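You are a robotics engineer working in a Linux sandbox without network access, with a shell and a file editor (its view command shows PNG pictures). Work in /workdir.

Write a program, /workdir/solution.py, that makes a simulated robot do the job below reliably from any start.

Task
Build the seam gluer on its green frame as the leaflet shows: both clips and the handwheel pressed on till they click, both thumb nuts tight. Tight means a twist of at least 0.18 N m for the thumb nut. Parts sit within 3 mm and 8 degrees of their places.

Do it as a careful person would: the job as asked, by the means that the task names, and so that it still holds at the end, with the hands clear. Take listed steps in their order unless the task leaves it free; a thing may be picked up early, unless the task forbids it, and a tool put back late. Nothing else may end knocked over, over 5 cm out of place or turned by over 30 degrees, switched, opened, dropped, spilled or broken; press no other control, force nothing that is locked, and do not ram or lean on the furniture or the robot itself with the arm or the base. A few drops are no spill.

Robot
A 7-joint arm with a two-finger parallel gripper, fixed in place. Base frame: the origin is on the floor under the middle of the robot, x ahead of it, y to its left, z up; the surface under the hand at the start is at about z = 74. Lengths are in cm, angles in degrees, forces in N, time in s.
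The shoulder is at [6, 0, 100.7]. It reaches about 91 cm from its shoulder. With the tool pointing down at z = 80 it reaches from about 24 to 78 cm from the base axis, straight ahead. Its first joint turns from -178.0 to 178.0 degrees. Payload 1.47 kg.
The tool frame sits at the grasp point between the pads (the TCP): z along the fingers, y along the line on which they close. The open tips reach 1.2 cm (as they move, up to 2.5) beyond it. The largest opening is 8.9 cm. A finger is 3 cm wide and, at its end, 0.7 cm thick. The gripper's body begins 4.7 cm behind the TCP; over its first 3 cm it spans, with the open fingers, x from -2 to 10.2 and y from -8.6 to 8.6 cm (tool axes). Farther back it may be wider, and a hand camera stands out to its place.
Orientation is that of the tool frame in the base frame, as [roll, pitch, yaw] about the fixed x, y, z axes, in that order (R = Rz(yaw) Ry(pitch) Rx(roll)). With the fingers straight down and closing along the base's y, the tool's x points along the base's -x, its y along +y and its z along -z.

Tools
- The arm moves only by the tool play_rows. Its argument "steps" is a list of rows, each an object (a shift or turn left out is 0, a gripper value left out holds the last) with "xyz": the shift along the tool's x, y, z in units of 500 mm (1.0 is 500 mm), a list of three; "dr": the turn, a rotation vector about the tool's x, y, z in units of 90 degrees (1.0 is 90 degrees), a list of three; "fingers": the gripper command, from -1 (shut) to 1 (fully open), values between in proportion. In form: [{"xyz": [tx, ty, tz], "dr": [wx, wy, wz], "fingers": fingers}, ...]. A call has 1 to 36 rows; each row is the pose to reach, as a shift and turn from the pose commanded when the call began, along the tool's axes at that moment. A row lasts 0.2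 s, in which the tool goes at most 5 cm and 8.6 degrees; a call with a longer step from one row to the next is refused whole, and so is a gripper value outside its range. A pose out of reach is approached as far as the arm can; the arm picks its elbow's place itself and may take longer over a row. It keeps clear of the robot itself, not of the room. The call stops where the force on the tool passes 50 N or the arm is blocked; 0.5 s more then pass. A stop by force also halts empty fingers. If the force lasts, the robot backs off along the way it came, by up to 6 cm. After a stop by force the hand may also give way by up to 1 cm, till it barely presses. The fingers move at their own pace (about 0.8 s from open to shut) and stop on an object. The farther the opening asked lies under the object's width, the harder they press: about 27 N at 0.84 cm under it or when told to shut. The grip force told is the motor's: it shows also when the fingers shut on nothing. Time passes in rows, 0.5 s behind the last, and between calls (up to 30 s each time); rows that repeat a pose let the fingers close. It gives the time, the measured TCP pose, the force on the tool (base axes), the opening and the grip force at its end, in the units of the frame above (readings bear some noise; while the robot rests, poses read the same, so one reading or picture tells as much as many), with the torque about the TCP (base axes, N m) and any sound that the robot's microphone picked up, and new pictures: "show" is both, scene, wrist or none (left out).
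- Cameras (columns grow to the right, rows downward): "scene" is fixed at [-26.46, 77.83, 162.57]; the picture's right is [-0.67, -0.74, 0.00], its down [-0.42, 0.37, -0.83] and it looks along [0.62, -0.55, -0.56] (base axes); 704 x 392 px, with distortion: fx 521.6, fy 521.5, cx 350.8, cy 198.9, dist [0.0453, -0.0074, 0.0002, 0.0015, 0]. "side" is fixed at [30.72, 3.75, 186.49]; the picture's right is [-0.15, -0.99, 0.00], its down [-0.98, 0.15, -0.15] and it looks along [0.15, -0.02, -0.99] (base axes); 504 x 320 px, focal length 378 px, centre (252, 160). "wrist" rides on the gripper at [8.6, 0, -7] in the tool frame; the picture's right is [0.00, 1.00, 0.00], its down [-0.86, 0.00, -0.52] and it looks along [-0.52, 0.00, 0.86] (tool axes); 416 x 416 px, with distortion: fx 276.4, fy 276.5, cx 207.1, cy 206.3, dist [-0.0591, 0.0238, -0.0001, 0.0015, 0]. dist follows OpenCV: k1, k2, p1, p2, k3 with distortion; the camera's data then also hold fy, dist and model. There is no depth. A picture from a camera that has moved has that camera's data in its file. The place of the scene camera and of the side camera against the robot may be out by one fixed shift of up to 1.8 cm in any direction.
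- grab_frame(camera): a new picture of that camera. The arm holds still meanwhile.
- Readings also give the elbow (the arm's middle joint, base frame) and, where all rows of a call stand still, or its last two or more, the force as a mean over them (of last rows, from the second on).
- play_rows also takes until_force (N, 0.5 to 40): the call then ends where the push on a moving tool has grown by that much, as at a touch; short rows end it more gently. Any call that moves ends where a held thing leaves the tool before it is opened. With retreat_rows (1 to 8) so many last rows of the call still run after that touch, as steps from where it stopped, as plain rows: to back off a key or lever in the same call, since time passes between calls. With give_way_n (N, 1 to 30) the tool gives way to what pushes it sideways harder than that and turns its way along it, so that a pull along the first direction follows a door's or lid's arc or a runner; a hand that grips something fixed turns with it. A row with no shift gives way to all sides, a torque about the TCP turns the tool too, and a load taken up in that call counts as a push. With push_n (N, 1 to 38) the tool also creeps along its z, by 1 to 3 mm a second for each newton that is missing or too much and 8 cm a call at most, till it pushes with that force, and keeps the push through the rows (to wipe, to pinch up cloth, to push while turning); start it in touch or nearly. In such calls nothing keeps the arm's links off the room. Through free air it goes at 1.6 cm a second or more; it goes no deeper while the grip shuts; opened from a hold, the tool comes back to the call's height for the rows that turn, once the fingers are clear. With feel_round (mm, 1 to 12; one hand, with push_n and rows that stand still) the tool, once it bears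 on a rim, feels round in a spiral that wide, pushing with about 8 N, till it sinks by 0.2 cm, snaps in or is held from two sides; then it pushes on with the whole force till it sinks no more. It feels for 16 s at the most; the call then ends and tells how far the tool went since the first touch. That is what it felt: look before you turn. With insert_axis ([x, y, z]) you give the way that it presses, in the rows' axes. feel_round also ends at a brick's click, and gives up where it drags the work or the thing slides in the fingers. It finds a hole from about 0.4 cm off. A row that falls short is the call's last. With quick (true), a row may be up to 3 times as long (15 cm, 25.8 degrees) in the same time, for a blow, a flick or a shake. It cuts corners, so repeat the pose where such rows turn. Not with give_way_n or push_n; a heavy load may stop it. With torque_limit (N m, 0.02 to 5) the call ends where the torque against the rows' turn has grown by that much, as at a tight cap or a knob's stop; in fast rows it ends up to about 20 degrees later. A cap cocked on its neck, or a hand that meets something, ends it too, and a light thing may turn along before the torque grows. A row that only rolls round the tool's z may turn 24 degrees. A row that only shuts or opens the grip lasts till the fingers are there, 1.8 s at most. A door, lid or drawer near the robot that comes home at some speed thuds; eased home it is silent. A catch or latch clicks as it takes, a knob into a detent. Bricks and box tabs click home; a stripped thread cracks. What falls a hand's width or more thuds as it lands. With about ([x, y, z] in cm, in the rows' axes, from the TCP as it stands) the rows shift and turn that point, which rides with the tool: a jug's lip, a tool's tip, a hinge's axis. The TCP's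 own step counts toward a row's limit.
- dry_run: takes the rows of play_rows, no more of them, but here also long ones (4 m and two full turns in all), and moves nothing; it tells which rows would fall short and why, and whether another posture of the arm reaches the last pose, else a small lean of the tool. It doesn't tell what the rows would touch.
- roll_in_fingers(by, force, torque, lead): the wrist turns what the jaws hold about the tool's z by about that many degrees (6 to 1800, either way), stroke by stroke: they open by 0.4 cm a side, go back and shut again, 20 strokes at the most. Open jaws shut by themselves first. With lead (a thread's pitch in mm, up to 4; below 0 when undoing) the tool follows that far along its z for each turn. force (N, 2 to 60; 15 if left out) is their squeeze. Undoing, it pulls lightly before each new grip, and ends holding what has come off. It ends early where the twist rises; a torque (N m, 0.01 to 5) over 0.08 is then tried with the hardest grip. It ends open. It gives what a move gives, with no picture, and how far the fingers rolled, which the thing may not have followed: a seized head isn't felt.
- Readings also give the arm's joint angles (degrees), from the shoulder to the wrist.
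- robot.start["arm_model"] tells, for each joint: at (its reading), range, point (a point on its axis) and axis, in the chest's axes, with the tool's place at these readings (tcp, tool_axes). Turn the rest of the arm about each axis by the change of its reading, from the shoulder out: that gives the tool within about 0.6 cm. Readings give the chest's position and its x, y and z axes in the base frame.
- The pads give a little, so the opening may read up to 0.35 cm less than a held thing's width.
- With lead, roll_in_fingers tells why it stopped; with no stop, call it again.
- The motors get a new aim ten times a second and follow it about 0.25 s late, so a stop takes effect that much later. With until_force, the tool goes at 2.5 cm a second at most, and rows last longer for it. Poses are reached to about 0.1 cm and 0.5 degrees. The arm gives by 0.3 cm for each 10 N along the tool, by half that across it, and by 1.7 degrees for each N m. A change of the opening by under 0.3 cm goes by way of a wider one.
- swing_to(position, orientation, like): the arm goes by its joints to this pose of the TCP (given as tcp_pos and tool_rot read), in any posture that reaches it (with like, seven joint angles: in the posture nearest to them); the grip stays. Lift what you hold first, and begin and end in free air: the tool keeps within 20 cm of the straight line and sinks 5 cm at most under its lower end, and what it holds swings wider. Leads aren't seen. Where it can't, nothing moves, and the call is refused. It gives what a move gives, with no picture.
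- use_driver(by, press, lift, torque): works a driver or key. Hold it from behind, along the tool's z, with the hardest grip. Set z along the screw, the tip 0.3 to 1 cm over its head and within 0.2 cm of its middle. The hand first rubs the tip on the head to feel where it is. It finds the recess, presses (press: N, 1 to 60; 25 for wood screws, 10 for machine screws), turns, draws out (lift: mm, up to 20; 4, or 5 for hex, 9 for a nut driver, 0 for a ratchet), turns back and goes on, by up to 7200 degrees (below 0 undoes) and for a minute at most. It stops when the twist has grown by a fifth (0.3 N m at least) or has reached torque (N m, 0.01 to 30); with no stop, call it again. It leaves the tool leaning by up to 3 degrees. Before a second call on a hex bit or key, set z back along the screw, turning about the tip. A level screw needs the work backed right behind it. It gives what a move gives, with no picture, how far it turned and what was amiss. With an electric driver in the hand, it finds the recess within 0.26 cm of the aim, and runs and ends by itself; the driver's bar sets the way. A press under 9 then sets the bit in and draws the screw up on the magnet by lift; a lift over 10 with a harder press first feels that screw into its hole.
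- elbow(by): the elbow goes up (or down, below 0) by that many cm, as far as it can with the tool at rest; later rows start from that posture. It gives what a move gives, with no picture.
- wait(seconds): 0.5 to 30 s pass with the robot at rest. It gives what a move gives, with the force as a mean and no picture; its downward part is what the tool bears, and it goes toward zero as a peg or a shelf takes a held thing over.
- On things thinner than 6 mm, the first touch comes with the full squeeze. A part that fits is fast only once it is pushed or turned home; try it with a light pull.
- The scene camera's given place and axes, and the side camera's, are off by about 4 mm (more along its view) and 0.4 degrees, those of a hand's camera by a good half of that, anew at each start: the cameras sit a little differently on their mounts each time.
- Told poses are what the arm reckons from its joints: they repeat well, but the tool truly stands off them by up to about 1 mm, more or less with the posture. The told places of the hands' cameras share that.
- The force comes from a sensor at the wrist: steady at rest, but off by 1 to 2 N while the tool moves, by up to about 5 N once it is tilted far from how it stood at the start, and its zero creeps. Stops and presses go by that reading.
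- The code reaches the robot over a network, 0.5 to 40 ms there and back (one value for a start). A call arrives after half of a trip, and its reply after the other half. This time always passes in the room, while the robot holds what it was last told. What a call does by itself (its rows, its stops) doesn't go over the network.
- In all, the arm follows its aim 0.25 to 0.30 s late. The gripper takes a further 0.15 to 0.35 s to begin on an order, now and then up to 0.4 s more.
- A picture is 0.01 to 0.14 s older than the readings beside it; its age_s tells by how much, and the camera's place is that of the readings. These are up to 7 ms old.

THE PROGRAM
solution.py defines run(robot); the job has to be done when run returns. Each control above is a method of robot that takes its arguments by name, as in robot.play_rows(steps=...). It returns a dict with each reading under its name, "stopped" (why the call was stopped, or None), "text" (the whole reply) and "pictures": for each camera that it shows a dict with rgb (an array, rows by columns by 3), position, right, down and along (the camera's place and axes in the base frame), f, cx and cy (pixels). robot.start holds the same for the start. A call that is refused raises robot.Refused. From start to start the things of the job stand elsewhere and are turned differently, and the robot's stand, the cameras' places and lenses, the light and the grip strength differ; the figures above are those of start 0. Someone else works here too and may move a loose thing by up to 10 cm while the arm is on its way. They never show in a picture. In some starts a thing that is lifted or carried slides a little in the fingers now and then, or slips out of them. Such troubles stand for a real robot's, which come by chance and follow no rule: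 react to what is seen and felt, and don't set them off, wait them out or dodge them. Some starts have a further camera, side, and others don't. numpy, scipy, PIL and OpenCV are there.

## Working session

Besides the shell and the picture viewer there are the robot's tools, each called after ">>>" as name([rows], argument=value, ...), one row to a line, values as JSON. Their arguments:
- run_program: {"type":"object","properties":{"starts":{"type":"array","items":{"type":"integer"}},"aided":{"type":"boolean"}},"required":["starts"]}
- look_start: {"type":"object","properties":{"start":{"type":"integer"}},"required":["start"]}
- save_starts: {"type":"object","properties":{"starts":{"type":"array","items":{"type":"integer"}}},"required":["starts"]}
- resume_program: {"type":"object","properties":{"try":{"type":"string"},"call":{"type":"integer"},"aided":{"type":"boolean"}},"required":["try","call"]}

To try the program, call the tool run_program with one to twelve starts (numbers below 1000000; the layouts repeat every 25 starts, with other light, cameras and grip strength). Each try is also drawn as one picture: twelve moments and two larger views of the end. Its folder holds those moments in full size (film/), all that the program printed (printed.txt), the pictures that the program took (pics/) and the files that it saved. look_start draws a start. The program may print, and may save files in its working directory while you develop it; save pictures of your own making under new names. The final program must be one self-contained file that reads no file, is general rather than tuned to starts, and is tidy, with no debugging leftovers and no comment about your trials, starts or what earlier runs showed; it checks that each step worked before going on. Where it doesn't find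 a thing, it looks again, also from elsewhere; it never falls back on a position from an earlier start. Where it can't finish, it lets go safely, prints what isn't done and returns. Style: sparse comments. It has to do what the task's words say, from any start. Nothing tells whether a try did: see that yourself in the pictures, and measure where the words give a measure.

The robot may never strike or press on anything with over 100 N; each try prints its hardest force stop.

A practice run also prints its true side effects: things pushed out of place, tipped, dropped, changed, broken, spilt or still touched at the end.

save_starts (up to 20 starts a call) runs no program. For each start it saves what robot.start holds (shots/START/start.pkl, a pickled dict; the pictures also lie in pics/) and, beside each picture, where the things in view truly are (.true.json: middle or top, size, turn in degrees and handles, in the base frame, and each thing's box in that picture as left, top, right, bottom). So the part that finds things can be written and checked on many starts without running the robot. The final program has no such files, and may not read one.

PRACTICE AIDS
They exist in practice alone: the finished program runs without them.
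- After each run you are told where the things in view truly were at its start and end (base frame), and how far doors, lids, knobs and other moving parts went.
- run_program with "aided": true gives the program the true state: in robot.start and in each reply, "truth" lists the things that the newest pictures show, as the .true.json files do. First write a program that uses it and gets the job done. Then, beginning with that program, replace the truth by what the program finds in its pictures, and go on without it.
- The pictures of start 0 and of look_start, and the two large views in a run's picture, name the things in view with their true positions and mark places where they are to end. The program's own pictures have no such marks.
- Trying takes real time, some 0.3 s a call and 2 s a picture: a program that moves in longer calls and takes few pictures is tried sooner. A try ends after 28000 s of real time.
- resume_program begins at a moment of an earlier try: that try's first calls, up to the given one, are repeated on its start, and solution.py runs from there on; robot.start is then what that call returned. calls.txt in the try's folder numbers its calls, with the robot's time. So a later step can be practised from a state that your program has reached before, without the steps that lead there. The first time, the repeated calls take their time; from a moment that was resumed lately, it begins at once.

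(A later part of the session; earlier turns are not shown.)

```bash
cd /workdir; cat src/c_fit.py src/d_parts.py
```

```text
# ---------------------------------------------------------------- pictures and edge matching

class View:
    """A picture with the poses of its camera and of the hand, and the fingers that hide part of it."""

    def __init__(self, picture, camera, hand=None, fingers=None):
        self.rgb = picture["rgb"].astype(np.float32)
        self.h, self.w = self.rgb.shape[:2]
        self.f = np.array([picture["f"], picture.get("fy", picture["f"])], float)
        self.c = np.array([picture["cx"], picture["cy"]], float)
        self.dist = np.array(picture.get("dist", np.zeros(5)), float)
        self.camera, self.hand = camera, hand
        self.screens = [(fingers, hand)] if fingers else []
        r, g, b = self.rgb.transpose(2, 0, 1)
        luma = cv2.GaussianBlur(0.3 * r + 0.55 * g + 0.15 * b, (0, 0), 0.6)
        chroma = cv2.GaussianBlur(np.dstack([r - g, (r + g) / 2 - b]), (0, 0), 0.9)
        self.tones = np.dstack([luma, 0.6 * chroma])
        self.open = np.ones((self.h, self.w), np.uint8)
        for shape, T in self.screens:
            for prism in shape.prisms:
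                corners = self.project(apply(T, list(itertools.product(*zip(prism.low, prism.high)))))
                cv2.fillConvexPoly(self.open, cv2.convexHull(corners.astype(np.int32)), 0)
        log = np.log(cv2.GaussianBlur(self.rgb, (0, 0), 0.8) + 6)
        tint = np.dstack([log.mean(2), log[..., 0] - log[..., 1], log[..., 1] - log[..., 2]])
        dull = (self.open > 0) & (np.abs(tint[..., 1:]).max(2) < 0.25)
        self.tint = tint - np.median(tint[dull if dull.any() else self.open > 0], 0)
        shade = ndimage.median_filter((self.tint[..., 0] * dull)[4::8, 4::8], 13)
        self.tint[..., 0] -= cv2.resize(np.clip(shade, -0.4, 0.25), (self.w, self.h))

    def project(self, P):
        Q = apply(inv(self.camera), P)
        x, y = (Q[..., k] / np.maximum(Q[..., 2], 0.5) for k in (0, 1))
        r2 = np.minimum(x * x + y * y, 1.5)
        k1, k2, p1, p2, k3 = self.dist
        s = 1 + r2 * (k1 + r2 * (k2 + r2 * k3))
        return np.stack([x * s + 2 * p1 * x * y + p2 * (r2 + 2 * x * x),
                         y * s + 2 * p2 * x * y + p1 * (r2 + 2 * y * y)], -1) * self.f + self.c

    def rays(self, uv):
        K = np.array([[self.f[0], 0, self.c[0]], [0, self.f[1], self.c[1]], [0, 0, 1]])
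        xy = cv2.undistortPoints(np.asarray(uv, float).reshape(-1, 1, 2), K, self.dist)[:, 0]
        return np.c_[xy, np.ones(len(xy))] @ self.camera[:3, :3].T

    def on_level(self, uv, z):
        d, eye = self.rays(uv), self.camera[:3, 3]
        return eye + d * ((z - eye[2]) / np.minimum(d[:, 2], -1e-3))[:, None]

    def shows(self, P, others=(), margin=4):
        uv = self.project(P)
        ok = np.all((uv > margin) & (uv < np.array([self.w, self.h]) - 1 - margin), 1)
        for shape, T in (*self.screens, *others):
            if ok.any():
                ok[ok] = ~shape.hides(apply(inv(T), P[ok]), apply(inv(T), self.camera[:3, 3]))
        return ok

    def edges(self, shape, T, others=()):
        """The shape's edge points in sight: their numbers, pixels, and normals in the picture."""
        k, outline = shape.seen_from(apply(inv(T), self.camera[:3, 3]))
        ok = self.shows(apply(T, shape.outside[k]), others)
        k, outline = k[ok], outline[ok]
        uv = self.project(apply(T, shape.P[k]))
        along = unit(self.project(apply(T, shape.P[k] + 0.01 * shape.tangent[k])) - uv)
        return k, uv, np.c_[-along[:, 1], along[:, 0]], outline

    def slopes(self, uv, normal, reach):
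        """How steeply the picture changes along each normal, in half pixels up to reach either way."""
        s = np.arange(-reach - 1, reach + 1.1, 0.5)
        along = np.c_[normal[:, 1], -normal[:, 0]]
        profile = 0
        for t in (-1.2, 0, 1.2):
            at = ((uv + t * along)[:, None] + s[:, None] * normal[:, None]).astype(np.float32)
            profile = profile + cv2.remap(self.tones, at, None, cv2.INTER_CUBIC, borderMode=cv2.BORDER_REPLICATE) / 3
        return s[1:-1], np.linalg.norm(profile[:, 2:] - profile[:, :-2], axis=2)

    def match(self, uv, normal, reach):
        """The offset to the likeliest edge on each normal, and its weight (0 to 1).

        With a long reach, the shift that suits all points best is sought first.
        """
        near = min(reach, 2.5)
        s, g = self.slopes(uv, normal, reach + (near if reach > near else 0))
        clear, centre = g ** 2 / (g ** 2 + 6.0 ** 2), np.zeros((len(uv), 1))
        if reach > near:
            shifts = np.mgrid[-reach:reach + 1, -reach:reach + 1].reshape(2, -1)
            shifts = shifts[:, np.hypot(*shifts) <= reach]
            votes = np.take_along_axis(g ** 2 / (g ** 2 + 10.0 ** 2), np.round(2 * (normal @ shifts - s[0])).astype(int), 1)
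            centre = normal @ shifts[:, [np.argmax(votes.mean(0) * (1 - 0.1 * np.hypot(*shifts) / reach))]]
        peak = (g[:, 1:-1] >= g[:, :-2]) & (g[:, 1:-1] > g[:, 2:])
        weight = clear[:, 1:-1] * peak * np.maximum(1 - ((s[1:-1] - centre) / (near + 0.7)) ** 2, 0) ** 2
        i, j = np.arange(len(uv)), np.argmax(weight, 1)
        a, b, c = g[i, j], g[i, j + 1], g[i, j + 2]
        return s[j + 1] + 0.5 * np.clip(0.5 * (a - c) / np.minimum(a - 2 * b + c, -1e-6), -0.5, 0.5), weight[i, j]

    def pull(self, P, normal, origin):
        """How far each point moves along its normal in the picture as a body shifts and turns about origin."""
        uv = self.project(P)
        g = np.stack([np.sum((self.project(P + 0.01 * e) - uv) * normal, 1) / 0.01 for e in np.eye(3)], 1)
        return np.c_[g, np.cross(P - origin, g)]

    def residuals(self, shape, T, reach, others=()):
        k, uv, normal, outline = self.edges(shape, T, others)
        if len(k) < 6:
            return np.zeros((0, 3)), np.zeros((0, 2)), np.zeros(0), np.zeros(0), np.zeros(0, bool)
        return (apply(T, shape.P[k]), normal, *self.match(uv, normal, reach), outline)


def leeway(across, up, tilt, spin):
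    """The motions that a fit may use, each at its usual size."""
    return np.diag([across, across, up, *np.radians([tilt, tilt, spin])])


def fit(shape, start, views, slack, others=(), reaches=(5, 3, 2, 1.5)):
    """Pulls the shape's edges onto those in the pictures. Gives the pose and the share of edges found."""
    T, d, found, seen = start, np.zeros(slack.shape[1]), 0.0, 0.0
    for reach in reaches:
        H, b, found, seen = np.eye(len(d)), -d, 0.0, 0.0
        for view in views:
            P, normal, offset, weight, outline = view.residuals(shape, T, reach, others)
            J = view.pull(P, normal, T[:3, 3]) @ slack
            H, b = H + J.T @ (J * weight[:, None]), b + J.T @ (offset * weight)
            found, seen = found + weight @ (1 + outline), seen + np.sum(1 + outline)
        d = d + np.linalg.solve(H, b)
        T = nudge(start, slack @ d)
    return T, found / (seen + 10)


def best_fit(results):
    return max(results, key=lambda result: result[1])


def polish(shape, T, views, slack, others=()):
    """A fit from several poses close by, since neighbouring edges are easily taken for one another."""
    steps = [np.zeros(6)] + [s * d / np.linalg.norm(d[:3]) for d in slack.T if np.linalg.norm(d[:3]) > 0.1 for s in (0.2, -0.2)]
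    return best_fit(fit(shape, nudge(T, d), views, slack, others, (2.5, 2, 1.5, 1.5)) for d in steps)


def calibrate(shape, start, views, fingers):
    """Fits a fixed thing and the camera's seat on the hand together. Gives the pose and the seat's correction."""
    size = np.concatenate([np.diag(leeway(2, 1.5, 0.01, 5)), np.diag(leeway(0.25, 0.25, 0.35, 0.35))]
                          + [np.diag(leeway(0.05, 0.05, 0.06, 0.06))] * len(views))
    d = np.zeros((2 + len(views), 6))
    for reach in np.repeat((10, 7, 5, 4, 3, 2.5, 2, 1.5), 3):
        T, H, b = nudge(start, d[0]), np.diag(size ** -2), -d.ravel() * size ** -2
        for i, view in [*enumerate(views), (None, views[0])]:
            view, own = copy.copy(view), [1] if i is None else [1, 2 + i]
            view.camera = view.camera @ nudge(np.eye(4), d[own].sum(0))
            view.screens = [] if i is None else view.screens
            P, normal, offset, weight, _ = view.residuals(*((fingers, view.hand) if i is None else (shape, T)), reach)
            J = np.zeros((len(P),) + d.shape)
            J[:, 0] = 0 if i is None else view.pull(P, normal, T[:3, 3])
            J[:, own] = -(view.pull(P, normal, view.camera[:3, 3]) @ np.kron(np.eye(2), view.camera[:3, :3]))[:, None]
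            J = J.reshape(len(P), d.size)
            H, b = H + J.T @ (J * weight[:, None]), b + J.T @ (offset * weight)
        d += np.linalg.solve(H, b).reshape(d.shape)
    return nudge(start, d[0]), nudge(np.eye(4), d[1])


def likeness(tint, colour):
    """How well tints (brightness, red over green, green over blue, all against the table's) suit a colour."""
    miss = np.maximum(np.maximum(colour[0::2] - tint, tint - colour[1::2]), 0) / np.float32([0.15, 0.07, 0.09])
    return np.exp(-0.5 * np.sum(miss ** 2, -1))


def colour_fit(kind, T, views, others=()):
    """How well the thing's own colour ends at its outline in the pictures (0 to 1)."""
    marks = [0.0]
    for view in views:
        k, uv, normal, outline = view.edges(kind.shape, T, others)
        outline &= kind.painted(kind.shape.P[k])
        if outline.any():
            at = np.float32([uv[outline] + s * normal[outline] for s in (2, -2)])
            a, b = likeness(cv2.remap(view.tint, at, None, cv2.INTER_LINEAR), kind.colour)
            marks += list(np.maximum(a, b) if kind.grey else abs(a - b))
    return min(1.0, 1.8 * np.mean(marks))


class Flat:
    """A square of one picture, laid out on level planes, in which outlines are searched for."""
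    CELL, WAYS = 0.25, 12

    def __init__(self, view, centre, radius):
        self.view, self.levels = view, {}
        steps = np.arange(-int(radius / self.CELL), int(radius / self.CELL) + 1) * self.CELL
        self.xy = np.stack(np.meshgrid(centre[0] + steps, centre[1] + steps, indexing="ij"), -1)
        blur = 0.3 * self.CELL * view.f[0] / np.linalg.norm(view.camera[:3, 3] - centre)
        self.tint = cv2.GaussianBlur(view.tint, (0, 0), blur)

    def level(self, z):
        """The tints at this height, and for each direction how clear an edge runs that way."""
        z = round(z * 2.5) / 2.5
        if z not in self.levels:
            uv = self.view.project(np.dstack([self.xy, np.full(self.xy.shape[:2], z)])).astype(np.float32)
            tint = cv2.remap(self.tint, uv, None, cv2.INTER_LINEAR, borderMode=cv2.BORDER_REPLICATE)
            seen = cv2.erode(cv2.remap(self.view.open, uv, None, cv2.INTER_NEAREST), np.ones((3, 3), np.uint8))
            gy, gx = (cv2.Sobel(tint, -1, *d) / 4 for d in ((1, 0), (0, 1)))
            c, s, n = (np.sum(a, 2) for a in (gx * gx - gy * gy, 2 * gx * gy, gx * gx + gy * gy))
            c, s = c * seen / (n + 0.1 ** 2), s * seen / (n + 0.1 ** 2)
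            ways = np.float32(2 * np.pi * np.arange(self.WAYS) / self.WAYS)
            edges = [cv2.GaussianBlur(np.maximum(-c * np.cos(a) - s * np.sin(a), 0) ** 2, (3, 3), 0.7) for a in ways]
            self.levels[z] = np.where(seen[..., None], tint, np.float32(9)), edges
        return self.levels[z]

    def gather(self, maps, P, window):
        total, (i0, i1, j0, j1) = 0, window
        for plane, (i, j) in zip(maps, np.round(P[:, :2] / self.CELL).astype(int)):
            total = total + plane[i0 + i:i1 + i, j0 + j:j1 + j]
        return total / len(P)

    def spots(self, kind, rest, count):
        """The likeliest poses of a thing that lies like rest, turned about the vertical."""
        P, tangent, skin, halo = kind.plan(rest)
        radius = np.linalg.norm(P[:, :2], axis=1).max()
        pad = int(max(radius, np.linalg.norm(halo[:, :2], axis=1).max()) / self.CELL) + 2
        like = likeness(self.level(np.median(skin[:, 2]))[0], kind.colour).astype(np.float32)
        hopeful = cv2.blur(like, (pad, pad))[pad:-pad, pad:-pad] > 0.08
        if not hopeful.any():
            return []
        (i0, j0), (i1, j1) = np.argwhere(hopeful).min(0) + pad, np.argwhere(hopeful).max(0) + pad + 1
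        planes = [self.level(z)[1] for z in P[:, 2]]
        span = kind.span(rest)
        yaws = np.linspace(0, span, int(np.radians(span) * radius / 0.45) + 1, endpoint=False)
        best, which = np.zeros((i1 - i0, j1 - j0), np.float32), np.zeros((i1 - i0, j1 - j0))
        for yaw in yaws:
            ways = np.round((np.degrees(np.arctan2(tangent[:, 1], tangent[:, 0])) + yaw) / 180 * self.WAYS).astype(int)
            Z = turn(EZ, yaw)
            score = self.gather([p[w % self.WAYS] for p, w in zip(planes, ways)], apply(Z, P), (i0, i1, j0, j1))
            inner, outer = (self.gather([like] * len(Q), apply(Z, Q), (i0, i1, j0, j1)) for Q in (skin, halo))
            score *= inner if kind.grey else np.maximum(inner - outer, 0)
            which[score > best] = yaw
            best = np.maximum(best, score)
        peaks = np.argwhere((best == ndimage.maximum_filter(best, 7)) & (best > 0.04))
        peaks = sorted(peaks, key=lambda p: -best[p[0], p[1]])[:count]
        return [(best[i, j], shift(*self.xy[i0 + i, j0 + j]) @ turn(EZ, which[i, j]) @ rest) for i, j in peaks]


# ---------------------------------------------------------------- the kit

def slider(height, top, bottom):
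    def outline(w):
        return ([(-w, 0)] + (arc(0, 0, 0.53, 180, 0, 7) if bottom else []) + [(w, 0), (w, height)]
                + (arc(0, height, 0.53, 0, -180, 7) if top else []) + [(-w, height)])
    return Shape([Prism(1, -0.96, -0.675, outline(1.6)), Prism(1, -0.675, 0.675, outline(1.06)),
                  Prism(1, 0.675, 0.96, outline(1.6))], 0.15)


def slab(x, y, height, bore, holes):
    return Shape([Prism(2, 0, height, rect(-x, x, -y, y), *(circle(u, v, bore) for u, v in holes))], 0.2)


def rounded(x, y, r):
    return [p for k, (u, v) in enumerate(((1, 1), (-1, 1), (-1, -1), (1, -1)))
            for p in arc(u * (x - r), v * (y - r), r, 90 * k, 90 * k + 90, 4)]


def roller(radius, tail):
    return Shape(spindle((0.45, -tail, -6.35), (0.73, -6.35, -5), (radius, -5, 5), (0.73, 5, 6.35), (0.45, 6.35, 8.6)))


def frame_shape():
    prisms = [box(-9.8, 8.2, -9, 9, 0, 0.93)]
    upright = [(-2.2, 0.93), (3.99, 0.93), (3.99, 7.57), (3.85, 7.57), (3.29, 6.97), (3.29, 6.16), (2.2, 6.16),
               (2.2, 11.65), (1.1, 11.65), (1.1, 3.93), (-1.1, 3.93), (-1.1, 11.65), (-2.2, 11.65)]
    for s in (1, -1):
        prisms += [Prism(1, s * 6.83, s * 8.01, upright),
                   box(-7.88, -3.55, s * 3.7, s * 5.12, 0.93, 7.35), box(5.0, 7.41, s * 3.7, s * 5.12, 0.93, 6.9),
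                   Prism(1, -3, 3, rect(min(s * 3.05, s * 3.45), max(s * 3.05, s * 3.45), 0.93, 1.55)),
                   box(-2, 2, s * 5.83, s * 6.23, 0.93, 1.55)]
        prisms += [Prism(2, z0, z1, circle(x, s * y, r, 12)) for x, y, r, z0, z1 in (
            (1.66, 7.42, 0.26, 11.65, 12.5), (-1.66, 7.42, 0.26, 11.65, 12.5), (-6.92, 4.4, 0.28, 7.35, 10.55),
            (-4.12, 4.4, 0.25, 7.35, 9.35), (6.23, 4.4, 0.25, 6.9, 8.12))]
    return Shape(prisms, 0.3, lambda P: (abs(P[:, 2] - 11.45) < 0.35) & (abs(P[:, 1]) > 6))


class Kind:
    """A sort of thing. colour bounds its tint; twins names its axes of half turns, a capital that of any turn."""

    def __init__(self, name, shape, colour, twins="z", count=1):
        self.name, self.shape, self.colour, self.count = name, shape, np.float32(colour), count
        self.middle = (shape.low + shape.high) / 2
        self.round = next(("XYZ".index(a) for a in twins if a.isupper()), None)
        axes = [np.eye(3)["xyz".index(a)] for a in twins if a.islower()]
        self.twins = [np.eye(4)] + [pose(self.middle) @ turn(axis, 180) @ pose(-self.middle) for axis in axes]
        self.lookalikes = [np.eye(4)]
        self.grey = colour in (METAL, WHITE, BLACK)
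        self.plans = {}

    def painted(self, P):
        """Which of these points have its colour: of a roller only the barrel."""
        return abs(P[:, 1]) < (5.1 if self.round == 1 else np.inf)

    def lying(self, R, level):
        """The pose with this turn that rests on the level."""
        return shift(z=level - apply(R, self.shape.wire)[:, 2].min()) @ R

    def nearest_twin(self, T, like):
        """Of the poses that look the same as T, the one turned least from like."""
        twins = [T @ S for S in self.twins]
        if self.round is not None:
            a, b = (self.round + 1) % 3, (self.round + 2) % 3
            turns = [U[:3, :3].T @ like[:3, :3] for U in twins]
            twins = [U @ turn(np.eye(3)[self.round], heading((R[a, a] + R[b, b], R[b, a] - R[a, b]))) for U, R in zip(twins, turns)]
        return min(twins, key=lambda U: angle(U, like))

    def span(self, rest):
        """The turn about the vertical after which it looks the same."""
        if self.round is not None:
            return 0 if abs(rest[2, self.round]) > 0.9 else 360 / len(self.twins)
        return 180 if any((rest @ S @ inv(rest))[2, 2] > 0.9 for S in self.twins[1:]) else 360

    def plan(self, rest):
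        """Seen from above: points and directions of its lower edges, points on it and points around it."""
        key = rest.round(2).tobytes()
        if key not in self.plans:
            eye = apply(inv(rest), [60, 50, 1e4])
            k = self.shape.seen_from(eye)[0]
            P, tangent = apply(rest, self.shape.P[k]), self.shape.tangent[k] @ rest[:3, :3].T
            k = np.flatnonzero((abs(tangent[:, 2]) < 0.8) & (P[:, 2] < P[:, 2].min() + (4 if self is FRAME else 7)))
            k = k[np.linspace(0, len(k) - 1, 56).astype(int)]
            skin, wire = (Q[self.painted(Q)] for Q in (self.shape.skin, self.shape.wire))
            skin = skin[~self.shape.hides(skin + 0.2 * unit(eye), eye)]
            skin, wire = apply(rest, skin[np.linspace(0, len(skin) - 1, 23).astype(int)]), apply(rest, wire)
            ways = np.c_[circle(0, 0, 1), np.zeros(16)]
            halo = wire[np.argmax(wire @ ways.T, 0)] + ways * (0.6 + 0.25 * np.ptp(P[k, 2]))
            self.plans[key] = P[k], tangent[k], skin, halo
        return self.plans[key]


GREEN = (-1.3, 0.1, -0.8, -0.2, -0.05, 0.35)
WOOD = (-0.9, 0.3, 0.15, 0.42, 0.15, 0.45)
METAL = (-0.5, 0.9, -0.08, 0.08, -0.14, 0.14)
BRASS = (-0.9, 0.6, 0.1, 0.36, 0.42, 0.95)
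BLACK = (-2.0, -0.25, -0.1, 0.1, -0.25, 0.08)
WHITE = (0.1, 1.2, -0.05, 0.1, -0.08, 0.12)

FRAME = Kind("frame", frame_shape(), GREEN, "")
RACK = Kind("rack", Shape([box(-9.25, 9.25, -8, 8, 0, 0.45), box(-9.25, 9.25, 7, 8, 0.45, 2.9),
                           box(-9.25, 9.25, -8, -7, 0.45, 2.9)], 0.3), WOOD)
REST = Kind("plate rest", Shape([box(-7.5, 7.5, 2, 3, 0, 1.4), box(-7.5, 7.5, -3, -2, 0, 1.4),
                                 box(-1.2, 1.2, -2, 2, 0, 0.6)], 0.3), WOOD)
CRADLE = Kind("wheel cradle", Shape([box(-2.6, 2.6, -1.6, 1.6, 0, 1.2)], 0.3), WOOD)
PAN = Kind("paste pan", Shape([Prism(2, 0.3, 3.6, rounded(2.9, 5.7, 0.66), rounded(2.66, 5.46, 0.45)),
                               Prism(2, 0, 0.3, rounded(2.9, 5.7, 0.66))], 0.25), METAL)
LOW = Kind("low bronze bearing", slider(1.8, True, False), (-1.2, 0.7, 0.08, 0.36, 0.28, 0.95), "z", 2)
TALL = Kind("tall white bearing", slider(3.8, True, True), WHITE, "xyz", 2)
BLOCK = Kind("black pressure block", slider(2.08, False, True), BLACK, "z", 2)
STEEL = Kind("steel paste roller", roller(2.2, 10.8), METAL, "Y")
RUBBER = Kind("red rubber roller", roller(1.6, 8.6), (-0.8, 0.2, 0.55, 1.2, -0.1, 0.25), "Yz")
ROD = Kind("brass metering rod", Shape(spindle((0.38, -8.25, -5), (0.54, -6.7, -6.3), (0.6, -5, 5), (0.38, 5, 8.25),
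                                               (0.54, 6.3, 6.7), (0.78, 8.25, 10.4))), BRASS, "Y")
CLIP = Kind("orange clip", slab(2.4, 0.9, 1.4, 0.28, [(1.66, 0), (-1.66, 0)]), (-0.8, 0.3, 0.45, 0.8, 0.3, 0.8), "z", 2)
WHEEL = Kind("handwheel", Shape([Prism(1, -0.9, 0.9, circle(0, 0, 2.09, 24), circle(0, 0, 0.5)),
                                 Prism(1, -1.12, -0.9, circle(0, 0, 1.25, 24))]), BLACK, "Y")
PLATE = Kind("yellow delivery plate", slab(1.9, 5.6, 0.8, 0.34, [(0, 4.4), (0, -4.4)]),
             (-0.3, 0.6, -0.02, 0.24, 0.42, 1.05), "xyz")
FEED = Kind("feed table", slab(2.9, 5.6, 0.6, 0.355, [(u, v) for u in (1.4, -1.4) for v in (4.4, -4.4)]), METAL, "xyz")
GUIDE = Kind("blue side guide", slab(2.7, 0.8, 1.2, 0.35, [(1.4, 0), (-1.4, 0)]),
             (-0.8, 0.4, -0.6, -0.2, -0.6, -0.2), "xyz", 2)
NUT = Kind("thumb nut", Shape([Prism(2, 0, 0.4, circle(0, 0, 0.7), circle(0, 0, 0.28)),
                               Prism(2, 0.4, 1.42, circle(0, 0, 1.28, 24), circle(0, 0, 0.28))], 0.15), BRASS, "Z", 2)
FRAME.lookalikes = [pose(FRAME.middle) @ turn(EZ, a) @ pose(-FRAME.middle) for a in (0, 90, 180, 270)]
for _kind in (STEEL, ROD, WHEEL):
    _kind.lookalikes.append(turn(EZ, 180))
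for _kind in (LOW, TALL, BLOCK):
    _kind.lookalikes.append(turn(EZ, 90))
PARTS = (PAN, LOW, STEEL, ROD, TALL, RUBBER, BLOCK, CLIP, WHEEL, PLATE, FEED, GUIDE, NUT)
```

```bash
cd /workdir; cat src/e_hand.py src/f_scene.py src/g_arm.py
```

```text
# ---------------------------------------------------------------- the hand

def fingertip(width):
    """How far the tips reach beyond the TCP at this opening."""
    return np.sqrt(5.5 ** 2 - (width / 2 - 0.9) ** 2) - 2.99


def hand_boxes(width):
    """The hand's room as low and high corners in tool axes; the first four are the fingers."""
    h, tip = width / 2, fingertip(width)
    sided = [(1.55, 0.72, tip - 1.0, tip), (1.55, 1.45, tip - 4.0, tip - 1.0),
             (1.7, 2.3, tip - 4.8, tip - 4.0), (2.0, 4.2, -9.0, tip - 4.8)]
    boxes = [((-x, min(s * h, s * (h + t)), z0), (x, max(s * h, s * (h + t)), z1)) for x, t, z0, z1 in sided for s in (1, -1)]
    return np.array(boxes + [((-2.0, -4.2, -7.7), (2.0, 4.2, -4.57)), ((-3.8, -5.2, -17.0), (3.8, 5.2, -7.7)),
                             ((-4.8, -4.8, -30.0), (4.8, 4.8, -17.0)), ((6.4, -2.1, -10.4), (11.3, 2.1, -5.4)),
                             ((3.0, -0.8, -13.5), (8.0, 0.8, -8.5))])


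@functools.lru_cache(32)
def finger_screen(width):
    """What of the hand can hide things from its camera."""
    h, tip = width / 2, fingertip(width)
    return Shape([box(-x, x, s * (h + t0), s * (h + t1), z0, z1) for s in (1, -1) for x, t0, t1, z0, z1 in (
        (1.62, 0.03, 0.8, tip - 4.2, tip + 0.05), (1.1, 0.8, 1.45, tip - 4.2, tip - 1.2), (1.8, 0, 2.0, -6, tip - 3.7),
        (1.8, 2.0, 4.0, -6, tip - 5))], 9)


def finger_shape(width):
    h, tip = width / 2, fingertip(width)
    return Shape([box(-1.42, 1.58, s * h, s * (h + 0.68), tip - 4.2, tip - 0.22) for s in (1, -1)], 0.15,
                 lambda P: (P[:, 2] < tip - 3.5) | ((abs(P[:, 1]) > h + 0.6) & (P[:, 2] < tip - 1.2)))


# ---------------------------------------------------------------- what lies where

TABLE_FRONT = 35


class Thing:
    def __init__(self, kind, T, score=1.0):
        self.kind, self.T, self.score = kind, T, score
        self.loose, self.shunned, self.regrips = kind in PARTS, [], 0

    @property
    def middle(self):
        return apply(self.T, self.kind.middle)


class Scene:
    """The things found so far, and the walls and boards around them."""

    def __init__(self, table):
        self.table = table
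        self.things, self.borders = [], []
        self.frame = None

    def solids(self, *but):
        return [(t.kind.shape, t.T) for t in self.things if t not in but] + self.borders

    def near(self, point, radius, *but):
        """The solids that come within radius of the point."""
        local = [(s, T, apply(inv(T), point)) for s, T in self.solids(*but)]
        return [(s, T) for s, T, p in local if np.linalg.norm(p - np.clip(p, s.low, s.high)) < radius]

    def usual_rests(self, kind):
        lifts = {PLATE: (0, 0.7, 1.4), FEED: (0, 0.7, 1.4), STEEL: (1.2,), RUBBER: (1.8,), ROD: (2.6,), WHEEL: (0.3,)}
        return [kind.lying(np.eye(4), self.table + lift) for lift in lifts.get(kind, (0,))]

    def settle(self, kind, T, views, *but, free=False, trust=0.0):
        """The thing fitted to the pictures from about this pose. trust stands in for a colour that doesn't suit."""
        slack = leeway(0.5, 0.3 if kind.round == 1 else 0.03, 0.2, 8)
        if free or kind in (PLATE, FEED):
            slack = leeway(0.5, 0.8, 10, 8)
        views = [v for v in views if v.shows(apply(T, [kind.middle]), margin=-20).any()] or views
        others = self.near(apply(T, kind.middle), 12, *but)
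        reach = int(np.clip(0.7 * views[0].f[0] / min(gap(v.camera, T) for v in views), 5, 14))
        T, share = fit(kind.shape, T, views, slack, others, (reach, 5, 3, 2, 1.5))
        inside = self.bordered(apply(T, kind.shape.wire[::9])).mean() > 0.1
        return Thing(kind, T, 0.0 if inside else share * max(colour_fit(kind, T, views, others), trust))

    def search(self, kind, flats, rests, tries=24, free=False):
        """The places where the pictures may show such a thing, best first."""
        seeds, views = [], [flat.view for flat in flats]
        for flat in flats:
            spots = [spot for rest in rests for spot in flat.spots(kind, rest, 30)]
            middles = np.reshape([apply(T, kind.middle) for _, T in spots], (-1, 3))
            seeds += itertools.compress(spots, flat.view.shows(middles + [0, 0, 0.3], self.solids()) & ~self.taken(kind, middles))
        tried, found = [], []
        for _, T in sorted(seeds, key=lambda seed: -seed[0]):
            if len(tried) < tries and all(gap(T, U) > 0.7 or angle(T, kind.nearest_twin(U, T)) > 20 for U in tried):
                tried.append(T)
                found += [self.settle(kind, T @ S, views, free=free) for S in kind.lookalikes]
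        found = sorted(found, key=lambda t: -t.score)
        found += [self.settle(kind, t.T, views, free=free) for t in found[:5]]
        return sorted(found, key=lambda t: -t.score)

    def find_stray(self, kind, flats):
        """Searches for a part that may have fallen and may lie on something."""
        turns = [R for k, R in enumerate(RESTS) if resting(kind, R)[1] == k]
        found = self.search(kind, flats, self.usual_rests(kind) + [kind.lying(R, self.table) for R in turns], 36)
        if not found or found[0].score < 0.65:
            rests = [kind.lying(R, self.table + lift) for R in turns for lift in (0.2, 1.2, 2.4, 5, 7.6)]
            found += self.search(kind, flats, rests, 48, free=True)
        return sorted((t for t in found if t.score > 0.3 and not self.taken(kind, t.middle[None])[0]), key=lambda t: -t.score)

    def astray(self, thing, views):
        """The pose of a part that clearly isn't at its known place, else None."""
        shape, others = thing.kind.shape, self.near(thing.middle, 15, thing)
        if not self.in_sight(thing, views, 0.15):
            return None
        share = polish(shape, thing.T, views, leeway(0.05, 0.05, 0.5, 0.5), others)[1]
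        guesses = [nudge(thing.T, np.r_[0, 0, up, np.radians(tilt) @ thing.T[:3, :3].T]) for up, tilt in (
            (0, (0, 0, 0)), (0.7, (0, 0, 0)), (1.5, (0, 0, 0)), (2.5, (0, 0, 0)), (1, (10, 0, 0)), (1, (-10, 0, 0)), (1, (0, 15, 0)), (1, (0, -15, 0)))]
        T, best = best_fit(fit(shape, guess, views, leeway(0.3, 0.5, 6, 3), others, (9, 5, 3, 2, 1.5)) for guess in guesses)
        self.debug = share, best, T
        T = thing.kind.nearest_twin(T, thing.T)
        off = np.abs(apply(T, thing.kind.middle) - thing.middle) > (0.28, 0.28, 0.4)
        return T if share < 0.25 or (best > 1.15 * share and (off.any() or angle(T, thing.T) > 7)) else None

    def lacks(self, kind):
        return kind.count - sum(t.kind is kind for t in self.things)

    def loose(self, kind):
        return [t for t in self.things if t.kind is kind and t.loose]

    def take_stock(self, flats, least):
        """Adds the things that are lacking, as far as the pictures show them that well."""
        for kind in (RUBBER, PAN, PLATE, FEED, CLIP, GUIDE, LOW, NUT, ROD, STEEL, REST, TALL, BLOCK, WHEEL):
            if self.lacks(kind):
                for thing in self.search(kind, flats, self.usual_rests(kind)):
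                    if thing.score > least and self.lacks(kind) and not self.taken(kind, thing.middle[None])[0]:
                        self.things.append(thing)

    def add_holders(self, views):
        """The rack under the rollers and the cradle under the handwheel."""
        for kind, holder in ((RUBBER, RACK), (WHEEL, CRADLE)):
            for thing in self.loose(kind):
                T = shift(*thing.T[:2, 3], self.table) @ turn(EZ, heading(thing.T[:3, 1]) - 90)
                self.things.append(self.settle(RACK, T, views) if holder is RACK else Thing(holder, T))

    def confirm(self, thing, views):
        """The thing as these pictures show it near its known pose, or None."""
        kind = thing.kind
        starts = [nudge(thing.T @ S, np.r_[d, 0, 0, 0, np.radians(a)]) for S in kind.lookalikes
                  for d, a in (((0, 0), 0), ((0, 0), 14), ((0, 0), -14), ((0.6, 0), 0), ((-0.6, 0), 0), ((0, 0.6), 0), ((0, -0.6), 0))]
        found = [self.settle(kind, T, views, thing, trust=0.65) for T in starts]
        best = max(found, key=lambda t: t.score * (1.06 if angle(t.T, thing.T) < 45 else 1))
        if best.score > 0.4:
            others = self.near(best.middle, 12, thing)
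            T = polish(kind.shape, best.T, views, leeway(0.3, 0.3, 3 if kind in (PLATE, FEED) else 0.3, 3), others)[0]
            return Thing(kind, raised(T, max(self.table - apply(T, kind.shape.wire)[:, 2].min(), 0)), best.score)

    def in_sight(self, thing, views, share=0.6):
        P, others = apply(thing.T, thing.kind.shape.wire[::7]) + [0, 0, 0.2], self.solids(thing)
        return [v for v in views if v.shows(P, others).mean() > share]

    def refine_near(self, centre, views):
        for thing in self.things:
            if thing.loose and thing is not centre and gap(thing.T, centre.T) < 12 and self.in_sight(thing, views):
                seen = self.settle(thing.kind, thing.T, views, thing)
                thing.T = seen.T if seen.score > 0.55 else thing.T

    def recheck(self, views):
        """Forgets the loose parts that are no longer where they were."""
        for thing in [t for t in self.things if t.loose]:
            showing = self.in_sight(thing, views)
            if showing and self.settle(thing.kind, thing.T, showing, thing).score < 0.35:
                self.things.remove(thing)

    def taken(self, kind, P):
        """Which points lie off the table or in a part that is known already."""
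        out = self.bordered(P)
        if self.frame:
            out |= apply(inv(self.frame.T), P)[:, 0] < -TABLE_FRONT
        for thing in self.things:
            Q, shape = apply(inv(thing.T), P), thing.kind.shape
            if thing.kind in PARTS and (thing.kind is not PAN or kind is PAN or kind.grey):
                out |= np.all((Q > shape.low - 0.3) & (Q < shape.high + 0.3), 1)
        return out

    def find_borders(self, flats):
        """Long straight edges at table level round the frame: leaning boards behind it, walls beside it."""
        self.borders = []
        depth, side = np.arange(13, 62, 0.25), np.arange(-60, 60, 0.5)
        grid = np.dstack([*np.meshgrid(depth, side, indexing="ij"), np.zeros((len(depth), len(side)))])
        for yaw, sweep in ((0, range(-6, 7)), (90, (0,)), (-90, (0,))):
            lines = []
            for T in (self.frame.T @ turn(EZ, yaw + a) for a in sweep):
                edge, seen = self.edge_map(flats, apply(T, grid), heading(T[:3, 1]))
                lined = ndimage.binary_closing(ndimage.uniform_filter1d(edge, 3, axis=1) > 0.4, np.ones((1, 7)))
                for i, run in ndimage.find_objects(ndimage.label(lined, [[0, 0, 0], [1, 1, 1], [0, 0, 0]])[0]):
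                    a, b = side[run][[0, -1]]
                    if b - a > 19 and yaw == 0:
                        a, b = a - (0.8 if seen[i, :run.start][0, -6:].all() else 40), b + (0.8 if seen[i, run.stop:][0, :6].all() else 40)
                        lines.append((depth[i][0] - edge[i, run].sum() / 20, T, depth[i][0], a, b, 15))
                    elif b - a > 12 and yaw != 0 and lined[i].sum() > 0.6 * seen[i].sum():
                        lines.append((depth[i][0], T, depth[i][0], -99, 99, 0))
            for _, T, d, a, b, back in sorted(lines, key=lambda line: line[0]):
                if not self.bordered(apply(T, [[d + 3, np.clip(0, a + 5, b - 5), 1]])).any():
                    outline = [(d - 1, -1), (d - 1 + back, 27 if back else 80), (d + 60, 27), (d + 60, -1)]
                    self.borders.append((Shape([Prism(1, a, b, outline)], 99), T))

    def edge_map(self, flats, P, direction):
        """How clear an edge of that heading runs through each point of the table, and where any picture shows it."""
        edge, seen = np.zeros(P.shape[:2]), np.zeros(P.shape[:2])
        for flat in flats:
            tint, edges = flat.level(self.table)
            at = np.float32((P[..., :2] - flat.xy[0, 0]) / flat.CELL)[..., ::-1].copy()
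            edge += cv2.remap(ndimage.maximum_filter(edges[round(direction / 180 * flat.WAYS) % flat.WAYS], 3), at, None, cv2.INTER_LINEAR)
            seen += cv2.remap(np.float32(tint[..., 0] < 8), at, None, cv2.INTER_NEAREST)
        seen *= ~self.bordered(P.reshape(-1, 3)).reshape(seen.shape)
        return edge * (seen > 0) / np.maximum(seen, 1), seen > 0

    def bordered(self, P):
        return np.any([np.zeros(len(P), bool)] + [shape.contains(apply(inv(T), P)) for shape, T in self.borders], 0)


# ---------------------------------------------------------------- the arm

SHOULDER = np.array([6.0, 0.0, 100.7])
UPPER_ARM, FOREARM, FULL_OPENING, STIFFNESS = 29.77, 35.12, 8.88, 20.0
DOWN = pose(R=np.diag([1.0, -1.0, -1.0]))


class Mishap(Exception):
    """Something went wrong that another attempt may mend."""


def tool(p, yaw, lean=0.0):
    """The tool pointing down with its camera toward yaw, its tip leaning toward the camera's side."""
    return pose(p) @ turn(EZ, yaw) @ turn(EY, -lean) @ DOWN


def around(radius, azimuth, z):
    return np.r_[SHOULDER[:2] + radius * turn(EZ, azimuth)[:2, 0], z]


def split(T):
    """Place, tilt and heading, the heading counted so that the wrist doesn't wind up."""
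    axis, azimuth = np.array([T[1, 2], -T[0, 2], 0]), heading(T[:3, 3] - SHOULDER)
    tilt = unit(axis) * np.arctan2(np.linalg.norm(axis), -T[2, 2])
    return np.r_[T[:3, 3], tilt, azimuth + wrap(heading(cv2.Rodrigues(-tilt)[0] @ T[:3, 0]) - azimuth)]


def join(c):
    return pose(c[:3], cv2.Rodrigues(c[3:6])[0]) @ turn(EZ, c[6]) @ DOWN


def line(A, B, step):
    """The poses after A on the way to B."""
    a, b = split(A), split(B)
    n = int(max(gap(A, B) / step, (abs(a[6] - b[6]) + np.degrees(np.linalg.norm(a[3:6] - b[3:6]))) / 7.5)) + 1
    return [join(a + (b - a) * (k + 1) / n) for k in range(n)]


def wrist(T):
    z = T[:3, 2]
    back = SHOULDER - T[:3, 3]
    return T[:3, 3] - 24.7 * z + 7.6 * unit(back - (back @ z) * z)


def strain(T):
    """How awkward the pose is for the arm: 0 at ease, infinite beyond its reach or its wrist's range."""
    out = wrist(T) - SHOULDER
    length, twist = np.linalg.norm(out), abs(split(T)[6] - heading(T[:3, 3] - SHOULDER))
    if not 14 < length < 64.6 or twist > 155:
        return np.inf
    bend = np.degrees(np.arccos((FOREARM ** 2 + length ** 2 - UPPER_ARM ** 2) / (2 * FOREARM * length)))
    forearm = turn(EZ, heading(out)) @ turn(EY, bend + 12.7 - np.degrees(np.arcsin(out[2] / length)))
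    along, aside, up = T[:3, 2] @ forearm[:3, :3]
    flex = np.degrees(np.arccos(np.clip(along, -1, 1)))
    if flex < 8 or up > 0.3 * abs(aside):
        return np.inf
    return max(length - 62.5, 0) + max(25 - flex, 0) / 10 + max(twist - 95, 0) / 40


def camera_pose(picture):
    U, _, V = np.linalg.svd(np.array([picture["right"], picture["down"], picture["along"]], float).T)
    return pose(picture["position"], U @ V)


class Arm:
    """aim is the pose last commanded, pose the one measured."""

    def __init__(self, robot):
        self.robot, self.reply, self.sounds = robot, robot.start, []
        self.aim = self.pose
        self.mount = inv(self.pose) @ camera_pose(robot.start["pictures"]["wrist"])
        self.correction = np.eye(4)

    @property
    def pose(self):
        return reading_pose(self.reply)

    @property
    def width(self):
        return self.reply["gripper_width"]

    @property
    def force(self):
        return np.array(self.reply["contact_force"], float)

    def clicked(self):
        return any(sound != "thud" for sounds in self.sounds for sound in re.findall(r"\w+", sounds))

    def call(self, name, **arguments):
        """Gives whether the call ran to its end."""
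        try:
            self.reply = getattr(self.robot, name)(**arguments)
        except self.robot.Refused as refusal:
            raise Mishap(f"the robot refused a move ({refusal})") from None
        self.aim = self.pose
        self.sounds += re.findall(r"heard: (.*)", self.reply["text"])
        return not self.reply["stopped"] and "out of reach" not in self.reply["text"]

    def follow(self, poses, opening=None, **options):
        fingers = {} if opening is None else {"fingers": float(np.clip(2 * opening / FULL_OPENING - 1, -1, 1))}
        for i in range(0, len(poses), 36):
            way = [self.aim] + poses[i:i + 36]
            steps = [inv(way[0]) @ T for T in way[1:]]
            rows = [{"xyz": (S[:3, 3] / 50).tolist(), "dr": (rotvec(S) * 2 / np.pi).tolist(), **fingers} for S in steps]
            ran = self.call("play_rows", steps=rows, **options)
            aim = way[-1] if ran else min(line(way[0], way[-1], 0.05), key=lambda T: gap(T, self.pose))
            if ran and "until_force" in options:
                self.aim = aim
            elif "push_n" not in options and gap(aim, self.pose) < 0.3 and angle(aim, self.pose) < 1.5:
                miss = np.r_[self.pose[:3, 3] - aim[:3, 3], rotvec(self.pose @ inv(aim))]
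                self.aim = nudge(aim, 0.2 * miss * ran)
            if not ran:
                return False
        return True

    def move(self, *goals, opening=None, step=4.0):
        """Through free air, by way of each goal."""
        poses = [self.aim]
        for goal in goals:
            poses += line(poses[-1], goal, step)
        if not self.follow(poses[1:], opening):
            raise Mishap(f"a move fell short ({self.reply['stopped'] or 'out of reach'})")

    def rise(self, by, step=1.5):
        self.move(raised(self.aim, by), step=step)

    def probe(self, goal, force, step):
        """Toward the goal till something resists. Gives whether the way was free."""
        return self.follow(line(self.aim, goal, step), until_force=force)

    def feel(self, way):
        """Feels round for an opening, pushing along way."""
        free = self.force
        self.follow([self.aim] * 5, push_n=10, feel_round=4, insert_axis=(way @ self.aim[:3, :3]).tolist())
        self.ease(way, free)

    def ease(self, way, free):
        """Takes back the push along way, till the force reads as it did in free air."""
        back = min((self.force - free) @ way + 1, 0) / STIFFNESS
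        if back < -0.08:
            self.follow([pose(back * way * k / 4) @ self.aim for k in (1, 2, 3, 4)])
            self.aim = self.pose

    def fingers(self, opening):
        self.follow([self.aim] * 2, opening)

    def look(self):
        picture = self.robot.grab_frame(camera="wrist")["pictures"]["wrist"]
        camera = camera_pose(picture)
        return View(picture, camera @ self.correction, camera @ inv(self.mount), finger_screen(round(self.width, 1)))
```

```bash
cd /workdir; cat src/h_plan.py
```

```text
# ---------------------------------------------------------------- choosing a grip

RESTS = [np.eye(4), turn(EX, 90), turn(EX, -90), turn(EY, 90), turn(EY, -90), turn(EX, 180)]
LEANS = (0, 12, -12, 22, -22, 30, -30, 38, -38, 45, -45)
HOVER, HOME = 7.0, np.array([50.0, 0.0])
Plan = collections.namedtuple("Plan", "cost at grip width opening place goal drop")


def resting(kind, T):
    """The same pose named so that it lies most nearly in one of RESTS, and that rest's number."""
    ways = [(kind.nearest_twin(T, turn(EZ, yaw) @ R), k) for k, R in enumerate(RESTS) for yaw in range(0, 360, 30)]
    return max(ways, key=lambda way: (way[0] @ inv(RESTS[way[1]]))[2, 2] - 1e-4 * way[1])


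@functools.lru_cache(None)
def steady_rests(kind):
    """The different ways in which it can lie, without those in which it would topple."""
    sizes = [abs(R[:3, :3] @ (kind.shape.high - kind.shape.low)) for R in RESTS]
    return [R for k, (R, size) in enumerate(zip(RESTS, sizes)) if resting(kind, R)[1] == k and size[2] < 2.2 * size[:2].min()]


@functools.lru_cache(None)
def grips(kind, rest):
    """The ways to hold a part that lies so: the tool's pose in the part's axes, the width, and a cost."""
    found = []
    centre = kind.middle * [1, kind.round != 1, 1]
    spun = kind.round is not None and abs(RESTS[rest][2, kind.round]) > 0.9
    for yaw in range(0, 360, 30 if spun else 90):
        axes = turn(EZ, -yaw) @ RESTS[rest] @ pose(-centre)
        P = apply(axes, kind.shape.cloud)
        floor, local = P[:, 2].min(), P[abs(P[:, 0]) < 3.2]
        low, high = local[:, 1].min(), local[:, 1].max()
        width, tip = high - low, fingertip(min(high - low, FULL_OPENING))
        faces = local[local[:, 1] < low + 0.06], local[local[:, 1] > high - 0.06]
        top = min(face[:, 2].max() for face in faces)
        bites = np.unique(np.minimum([0.5, 0.7, 0.95, 1.25, 1.6, 2.1], top - floor - 0.14)) if width < 7.5 else ()
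        for lean, offset, bite in itertools.product(LEANS, (0, -0.6, 0.6, -1.2, 1.2), bites):
            side = 1.55 * np.sin(np.radians(lean))
            T = tool((offset + side, (low + high) / 2, top - bite + abs(side)), 0, lean) @ shift(z=-tip)
            if all(holds(apply(inv(T), face), face[:, 0], tip) for face in faces):
                if room_between(apply(inv(T), P[::3]), hand_boxes(width)[6:]) > 0.3:
                    cost = abs(lean) / 18 + 1.3 * abs(offset) + 1.5 * max(1.3 - bite, 0) + 0.3 * max(bite - 1.6, 0)
                    found.append((inv(axes) @ T, width, cost))
    return found


def holds(face, across, tip):
    """Whether a pad covers this face well, on both sides of the part's middle."""
    inside = np.minimum(1.5 - abs(face[:, 0]), tip - face[:, 2])
    return inside.max() > 0.27 and across[inside > 0].min() < 0.3 and across[inside > 0].max() > -0.3


def room_between(P, boxes):
    """The least distance from points to boxes, up to 2."""
    room = 2.0
    for low, high in boxes:
        Q = P[(P[:, 2] > low[2] - room) & (P[:, 2] < high[2] + room)]
        outside = np.maximum(np.maximum(low - Q, Q - high), 0)
        room = np.sqrt(np.einsum("ij,ij->i", outside, outside).min(initial=room ** 2))
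    return room


class Room:
    """What the hand has to keep clear of."""

    def __init__(self, scene, *but):
        self.scene = scene
        self.clouds = [apply(t.T, t.kind.shape.cloud) for t in scene.things if t not in but]
        self.bounds = np.array([(P.min(0) - 2, P.max(0) + 2) for P in self.clouds])
        self.cloud = np.vstack(self.clouds)
        self.tall = cKDTree(self.cloud[self.cloud[:, 2] > scene.table + 3][::4])

    def clearance(self, T, opening):
        boxes = hand_boxes(opening)
        corners = apply(T, np.where(np.array(list(itertools.product((0, 1), repeat=3)))[:, None], boxes[:, 1], boxes[:, 0]))
        forearm = wrist(T) + np.outer((0, 5, 10, 15, 20), unit(SHOULDER - wrist(T)))
        outer = np.vstack([*corners, *(corners[:4] + corners[4:]) / 2, forearm[0] + 6 * np.array([EX, EY, -EY])])
        if outer[:, 2].min() < self.scene.table + 0.03 or self.scene.bordered(outer).any():
            return 0.0
        if self.tall.query(forearm, distance_upper_bound=6)[0].min() < 6:
            return 0.0
        low, high = corners.min(0), corners.max(0)
        close = np.all((low[:, None] < self.bounds[:, 1]) & (high[:, None] > self.bounds[:, 0]), 2)
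        room = 2.0
        for P, which in zip(self.clouds, close.T):
            if which.any():
                room = min(room, room_between(apply(inv(T), P[P[:, 2] > low[which, 2].min() - 2]), boxes[which]))
        return room

    def tightness(self, poses, opening, least=0.08):
        """The cost of passing through these poses."""
        narrowest = np.inf
        for T in poses:
            narrowest = min(narrowest, self.clearance(T, opening))
            if narrowest < least or strain(T) == np.inf:
                return np.inf
        return 3 * max(0.5 - narrowest, 0)

    def aloft(self, T, hanging=4.0):
        """An upright pose above T, from which the hand can turn and travel freely."""
        c = split(T)
        c[2:6] = max(c[2], self.scene.table + 15.5 + hanging), 0, 0, 0
        ring = np.c_[circle(0, 0, 13.5), np.full(16, -2.0)]
        for _ in range(40):
            if np.linalg.norm(wrist(join(c)) - SHOULDER) > 63 or self.scene.bordered(c[:3] + ring).any():
                c[:2] += unit(HOME - c[:2])
        return join(c)

    def way_up(self, T, height):
        top = raised(T, height)
        return [raised(T, z) for z in np.linspace(0, height, int(height / 2.5) + 2)] + line(top, self.aloft(top), 5.0)[:-1]


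class Place:
    """Where a part is to go. It comes down by lead, and may be let go up to drop above."""

    def __init__(self, kind, T, lead, drop=0.0, seated=False, cost=0.0):
        self.kind, self.T, self.lead, self.drop, self.seated, self.cost = kind, T, lead, drop, seated, cost
        self.way, self.start, self.lookout = -EZ, shift(z=lead), shift(z=lead)
        if kind is WHEEL and seated:
            self.way = T[:3, 1]
            self.start, self.lookout = pose(-2.6 * self.way), pose(10 * EZ - 5 * self.way)

    def goals(self):
        if self.kind is NUT and self.seated:
            return [self.T @ turn(EZ, a) for a in range(0, 360, 30)]
        return [self.T @ S for S in self.kind.twins]

    def rate(self, room, at, width):
        """The cost of putting the part here with the tool at that pose, and the height to let go at."""
        if at[2, 2] > -0.6 or strain(at) == np.inf:
            return np.inf, 0.0
        drops = np.arange(0, self.drop + 0.01, 0.1)
        k = bisect.bisect(drops, 0, key=lambda d: all(room.clearance(raised(at, d), w) > 0.08 for w in (width + 0.45, width)))
        if k == len(drops):
            return np.inf, 0.0
        T = raised(at, drops[k])
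        poses = [T, raised(T, 2.5)] + room.way_up(shift(*self.start[:2, 3]) @ T, self.lookout[2, 3] - drops[k])
        return self.cost + strain(at) + 2.5 * drops[k] + room.tightness(poses, width + 0.45), drops[k]


def takes(kind, T, rest):
    """Poses at which the part may be taken to lie, since it is round or turns into the closing fingers."""
    middle = pose(apply(T, kind.middle))
    if kind.round == 1 and rest == 0:
        return [(T @ turn(EY, roll), abs(roll) / 15, 0.0) for roll in (0, -10, 10, -20, 20)]
    skews = (0,) if kind.round is not None else (0, -11, 11, -22, 22)
    return [(middle @ turn(EZ, skew) @ inv(middle) @ T, abs(skew) / 4, abs(np.sin(np.radians(skew))) * 3.6) for skew in skews]


def choose_plan(room, thing, places, limit=np.inf):
    """The cheapest way to take the thing and put it at one of the places, or None."""
    T, rest = resting(thing.kind, thing.T)
    options = []
    for (U, extra, wider), (grip, width, cost) in itertools.product(takes(thing.kind, T, rest), grips(thing.kind, rest)):
        at = U @ grip
        shun = sum(4 for S in thing.shunned if gap(S, at) < 0.9 and angle(S, at) < 25)
        options.append((cost + extra + shun, at, grip, width, wider))
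    best, ratings, patience = None, {}, 150
    for cost, at, grip, width, wider in sorted(options, key=lambda option: option[0]):
        if cost >= limit or patience == 0:
            break
        cost += strain(at)
        if cost >= limit or room.clearance(at, width) < 0.08:
            continue
        patience -= best is not None
        if id(grip) not in ratings:
            ratings[id(grip)] = min(((*place.rate(room, goal @ grip, width), place, goal) for place in places for goal in place.goals()),
                                    key=lambda rating: rating[0])
        more, drop, place, goal = ratings[id(grip)]
        for spare, fee in ((1.5, 0), (0.7, 0.8)):
            opening = min(width + wider + spare, FULL_OPENING)
            if cost + more + fee < limit:
                total = cost + more + fee + room.tightness(room.way_up(at, HOVER), opening)
                if total < limit:
                    limit, best = total, Plan(total, at, grip, width, opening, place, goal, drop)
    return best


def spare_places(room, thing):
    """Places on a free patch of the table, where the part can be put down and taken afresh."""
    kind, table = thing.kind, room.scene.table
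    spots = np.array([around(r, a, table) for r in range(36, 64, 2) for a in range(-40, 41, 3)])
    free = cKDTree(room.cloud[:, :2]).query(spots[:, :2])[0]
    ring = np.c_[circle(0, 0, 13), np.ones(16)]
    free *= [not room.scene.bordered(spot + ring).any() for spot in spots] & ~room.scene.taken(kind, spots - [5, 0, 0])
    wanted = 10 + np.linalg.norm(kind.shape.high - kind.shape.low) / 3
    spot = spots[np.argmax(np.minimum(free, wanted) - 0.02 * np.linalg.norm(spots - thing.middle, axis=1))]
    places = []
    for k, R in enumerate(RESTS):
        if resting(kind, R)[1] == k and (k == 0 or resting(kind, thing.T)[1] != 0):
            for yaw in range(0, 360, 45):
                T = kind.lying(turn(EZ, yaw) @ R, table)
                places.append(Place(kind, shift(*(spot - apply(T, kind.middle))[:2]) @ T, 5.0, 0.3, cost=(0, 6, 6, 6, 6, 12)[k]))
    return places
```

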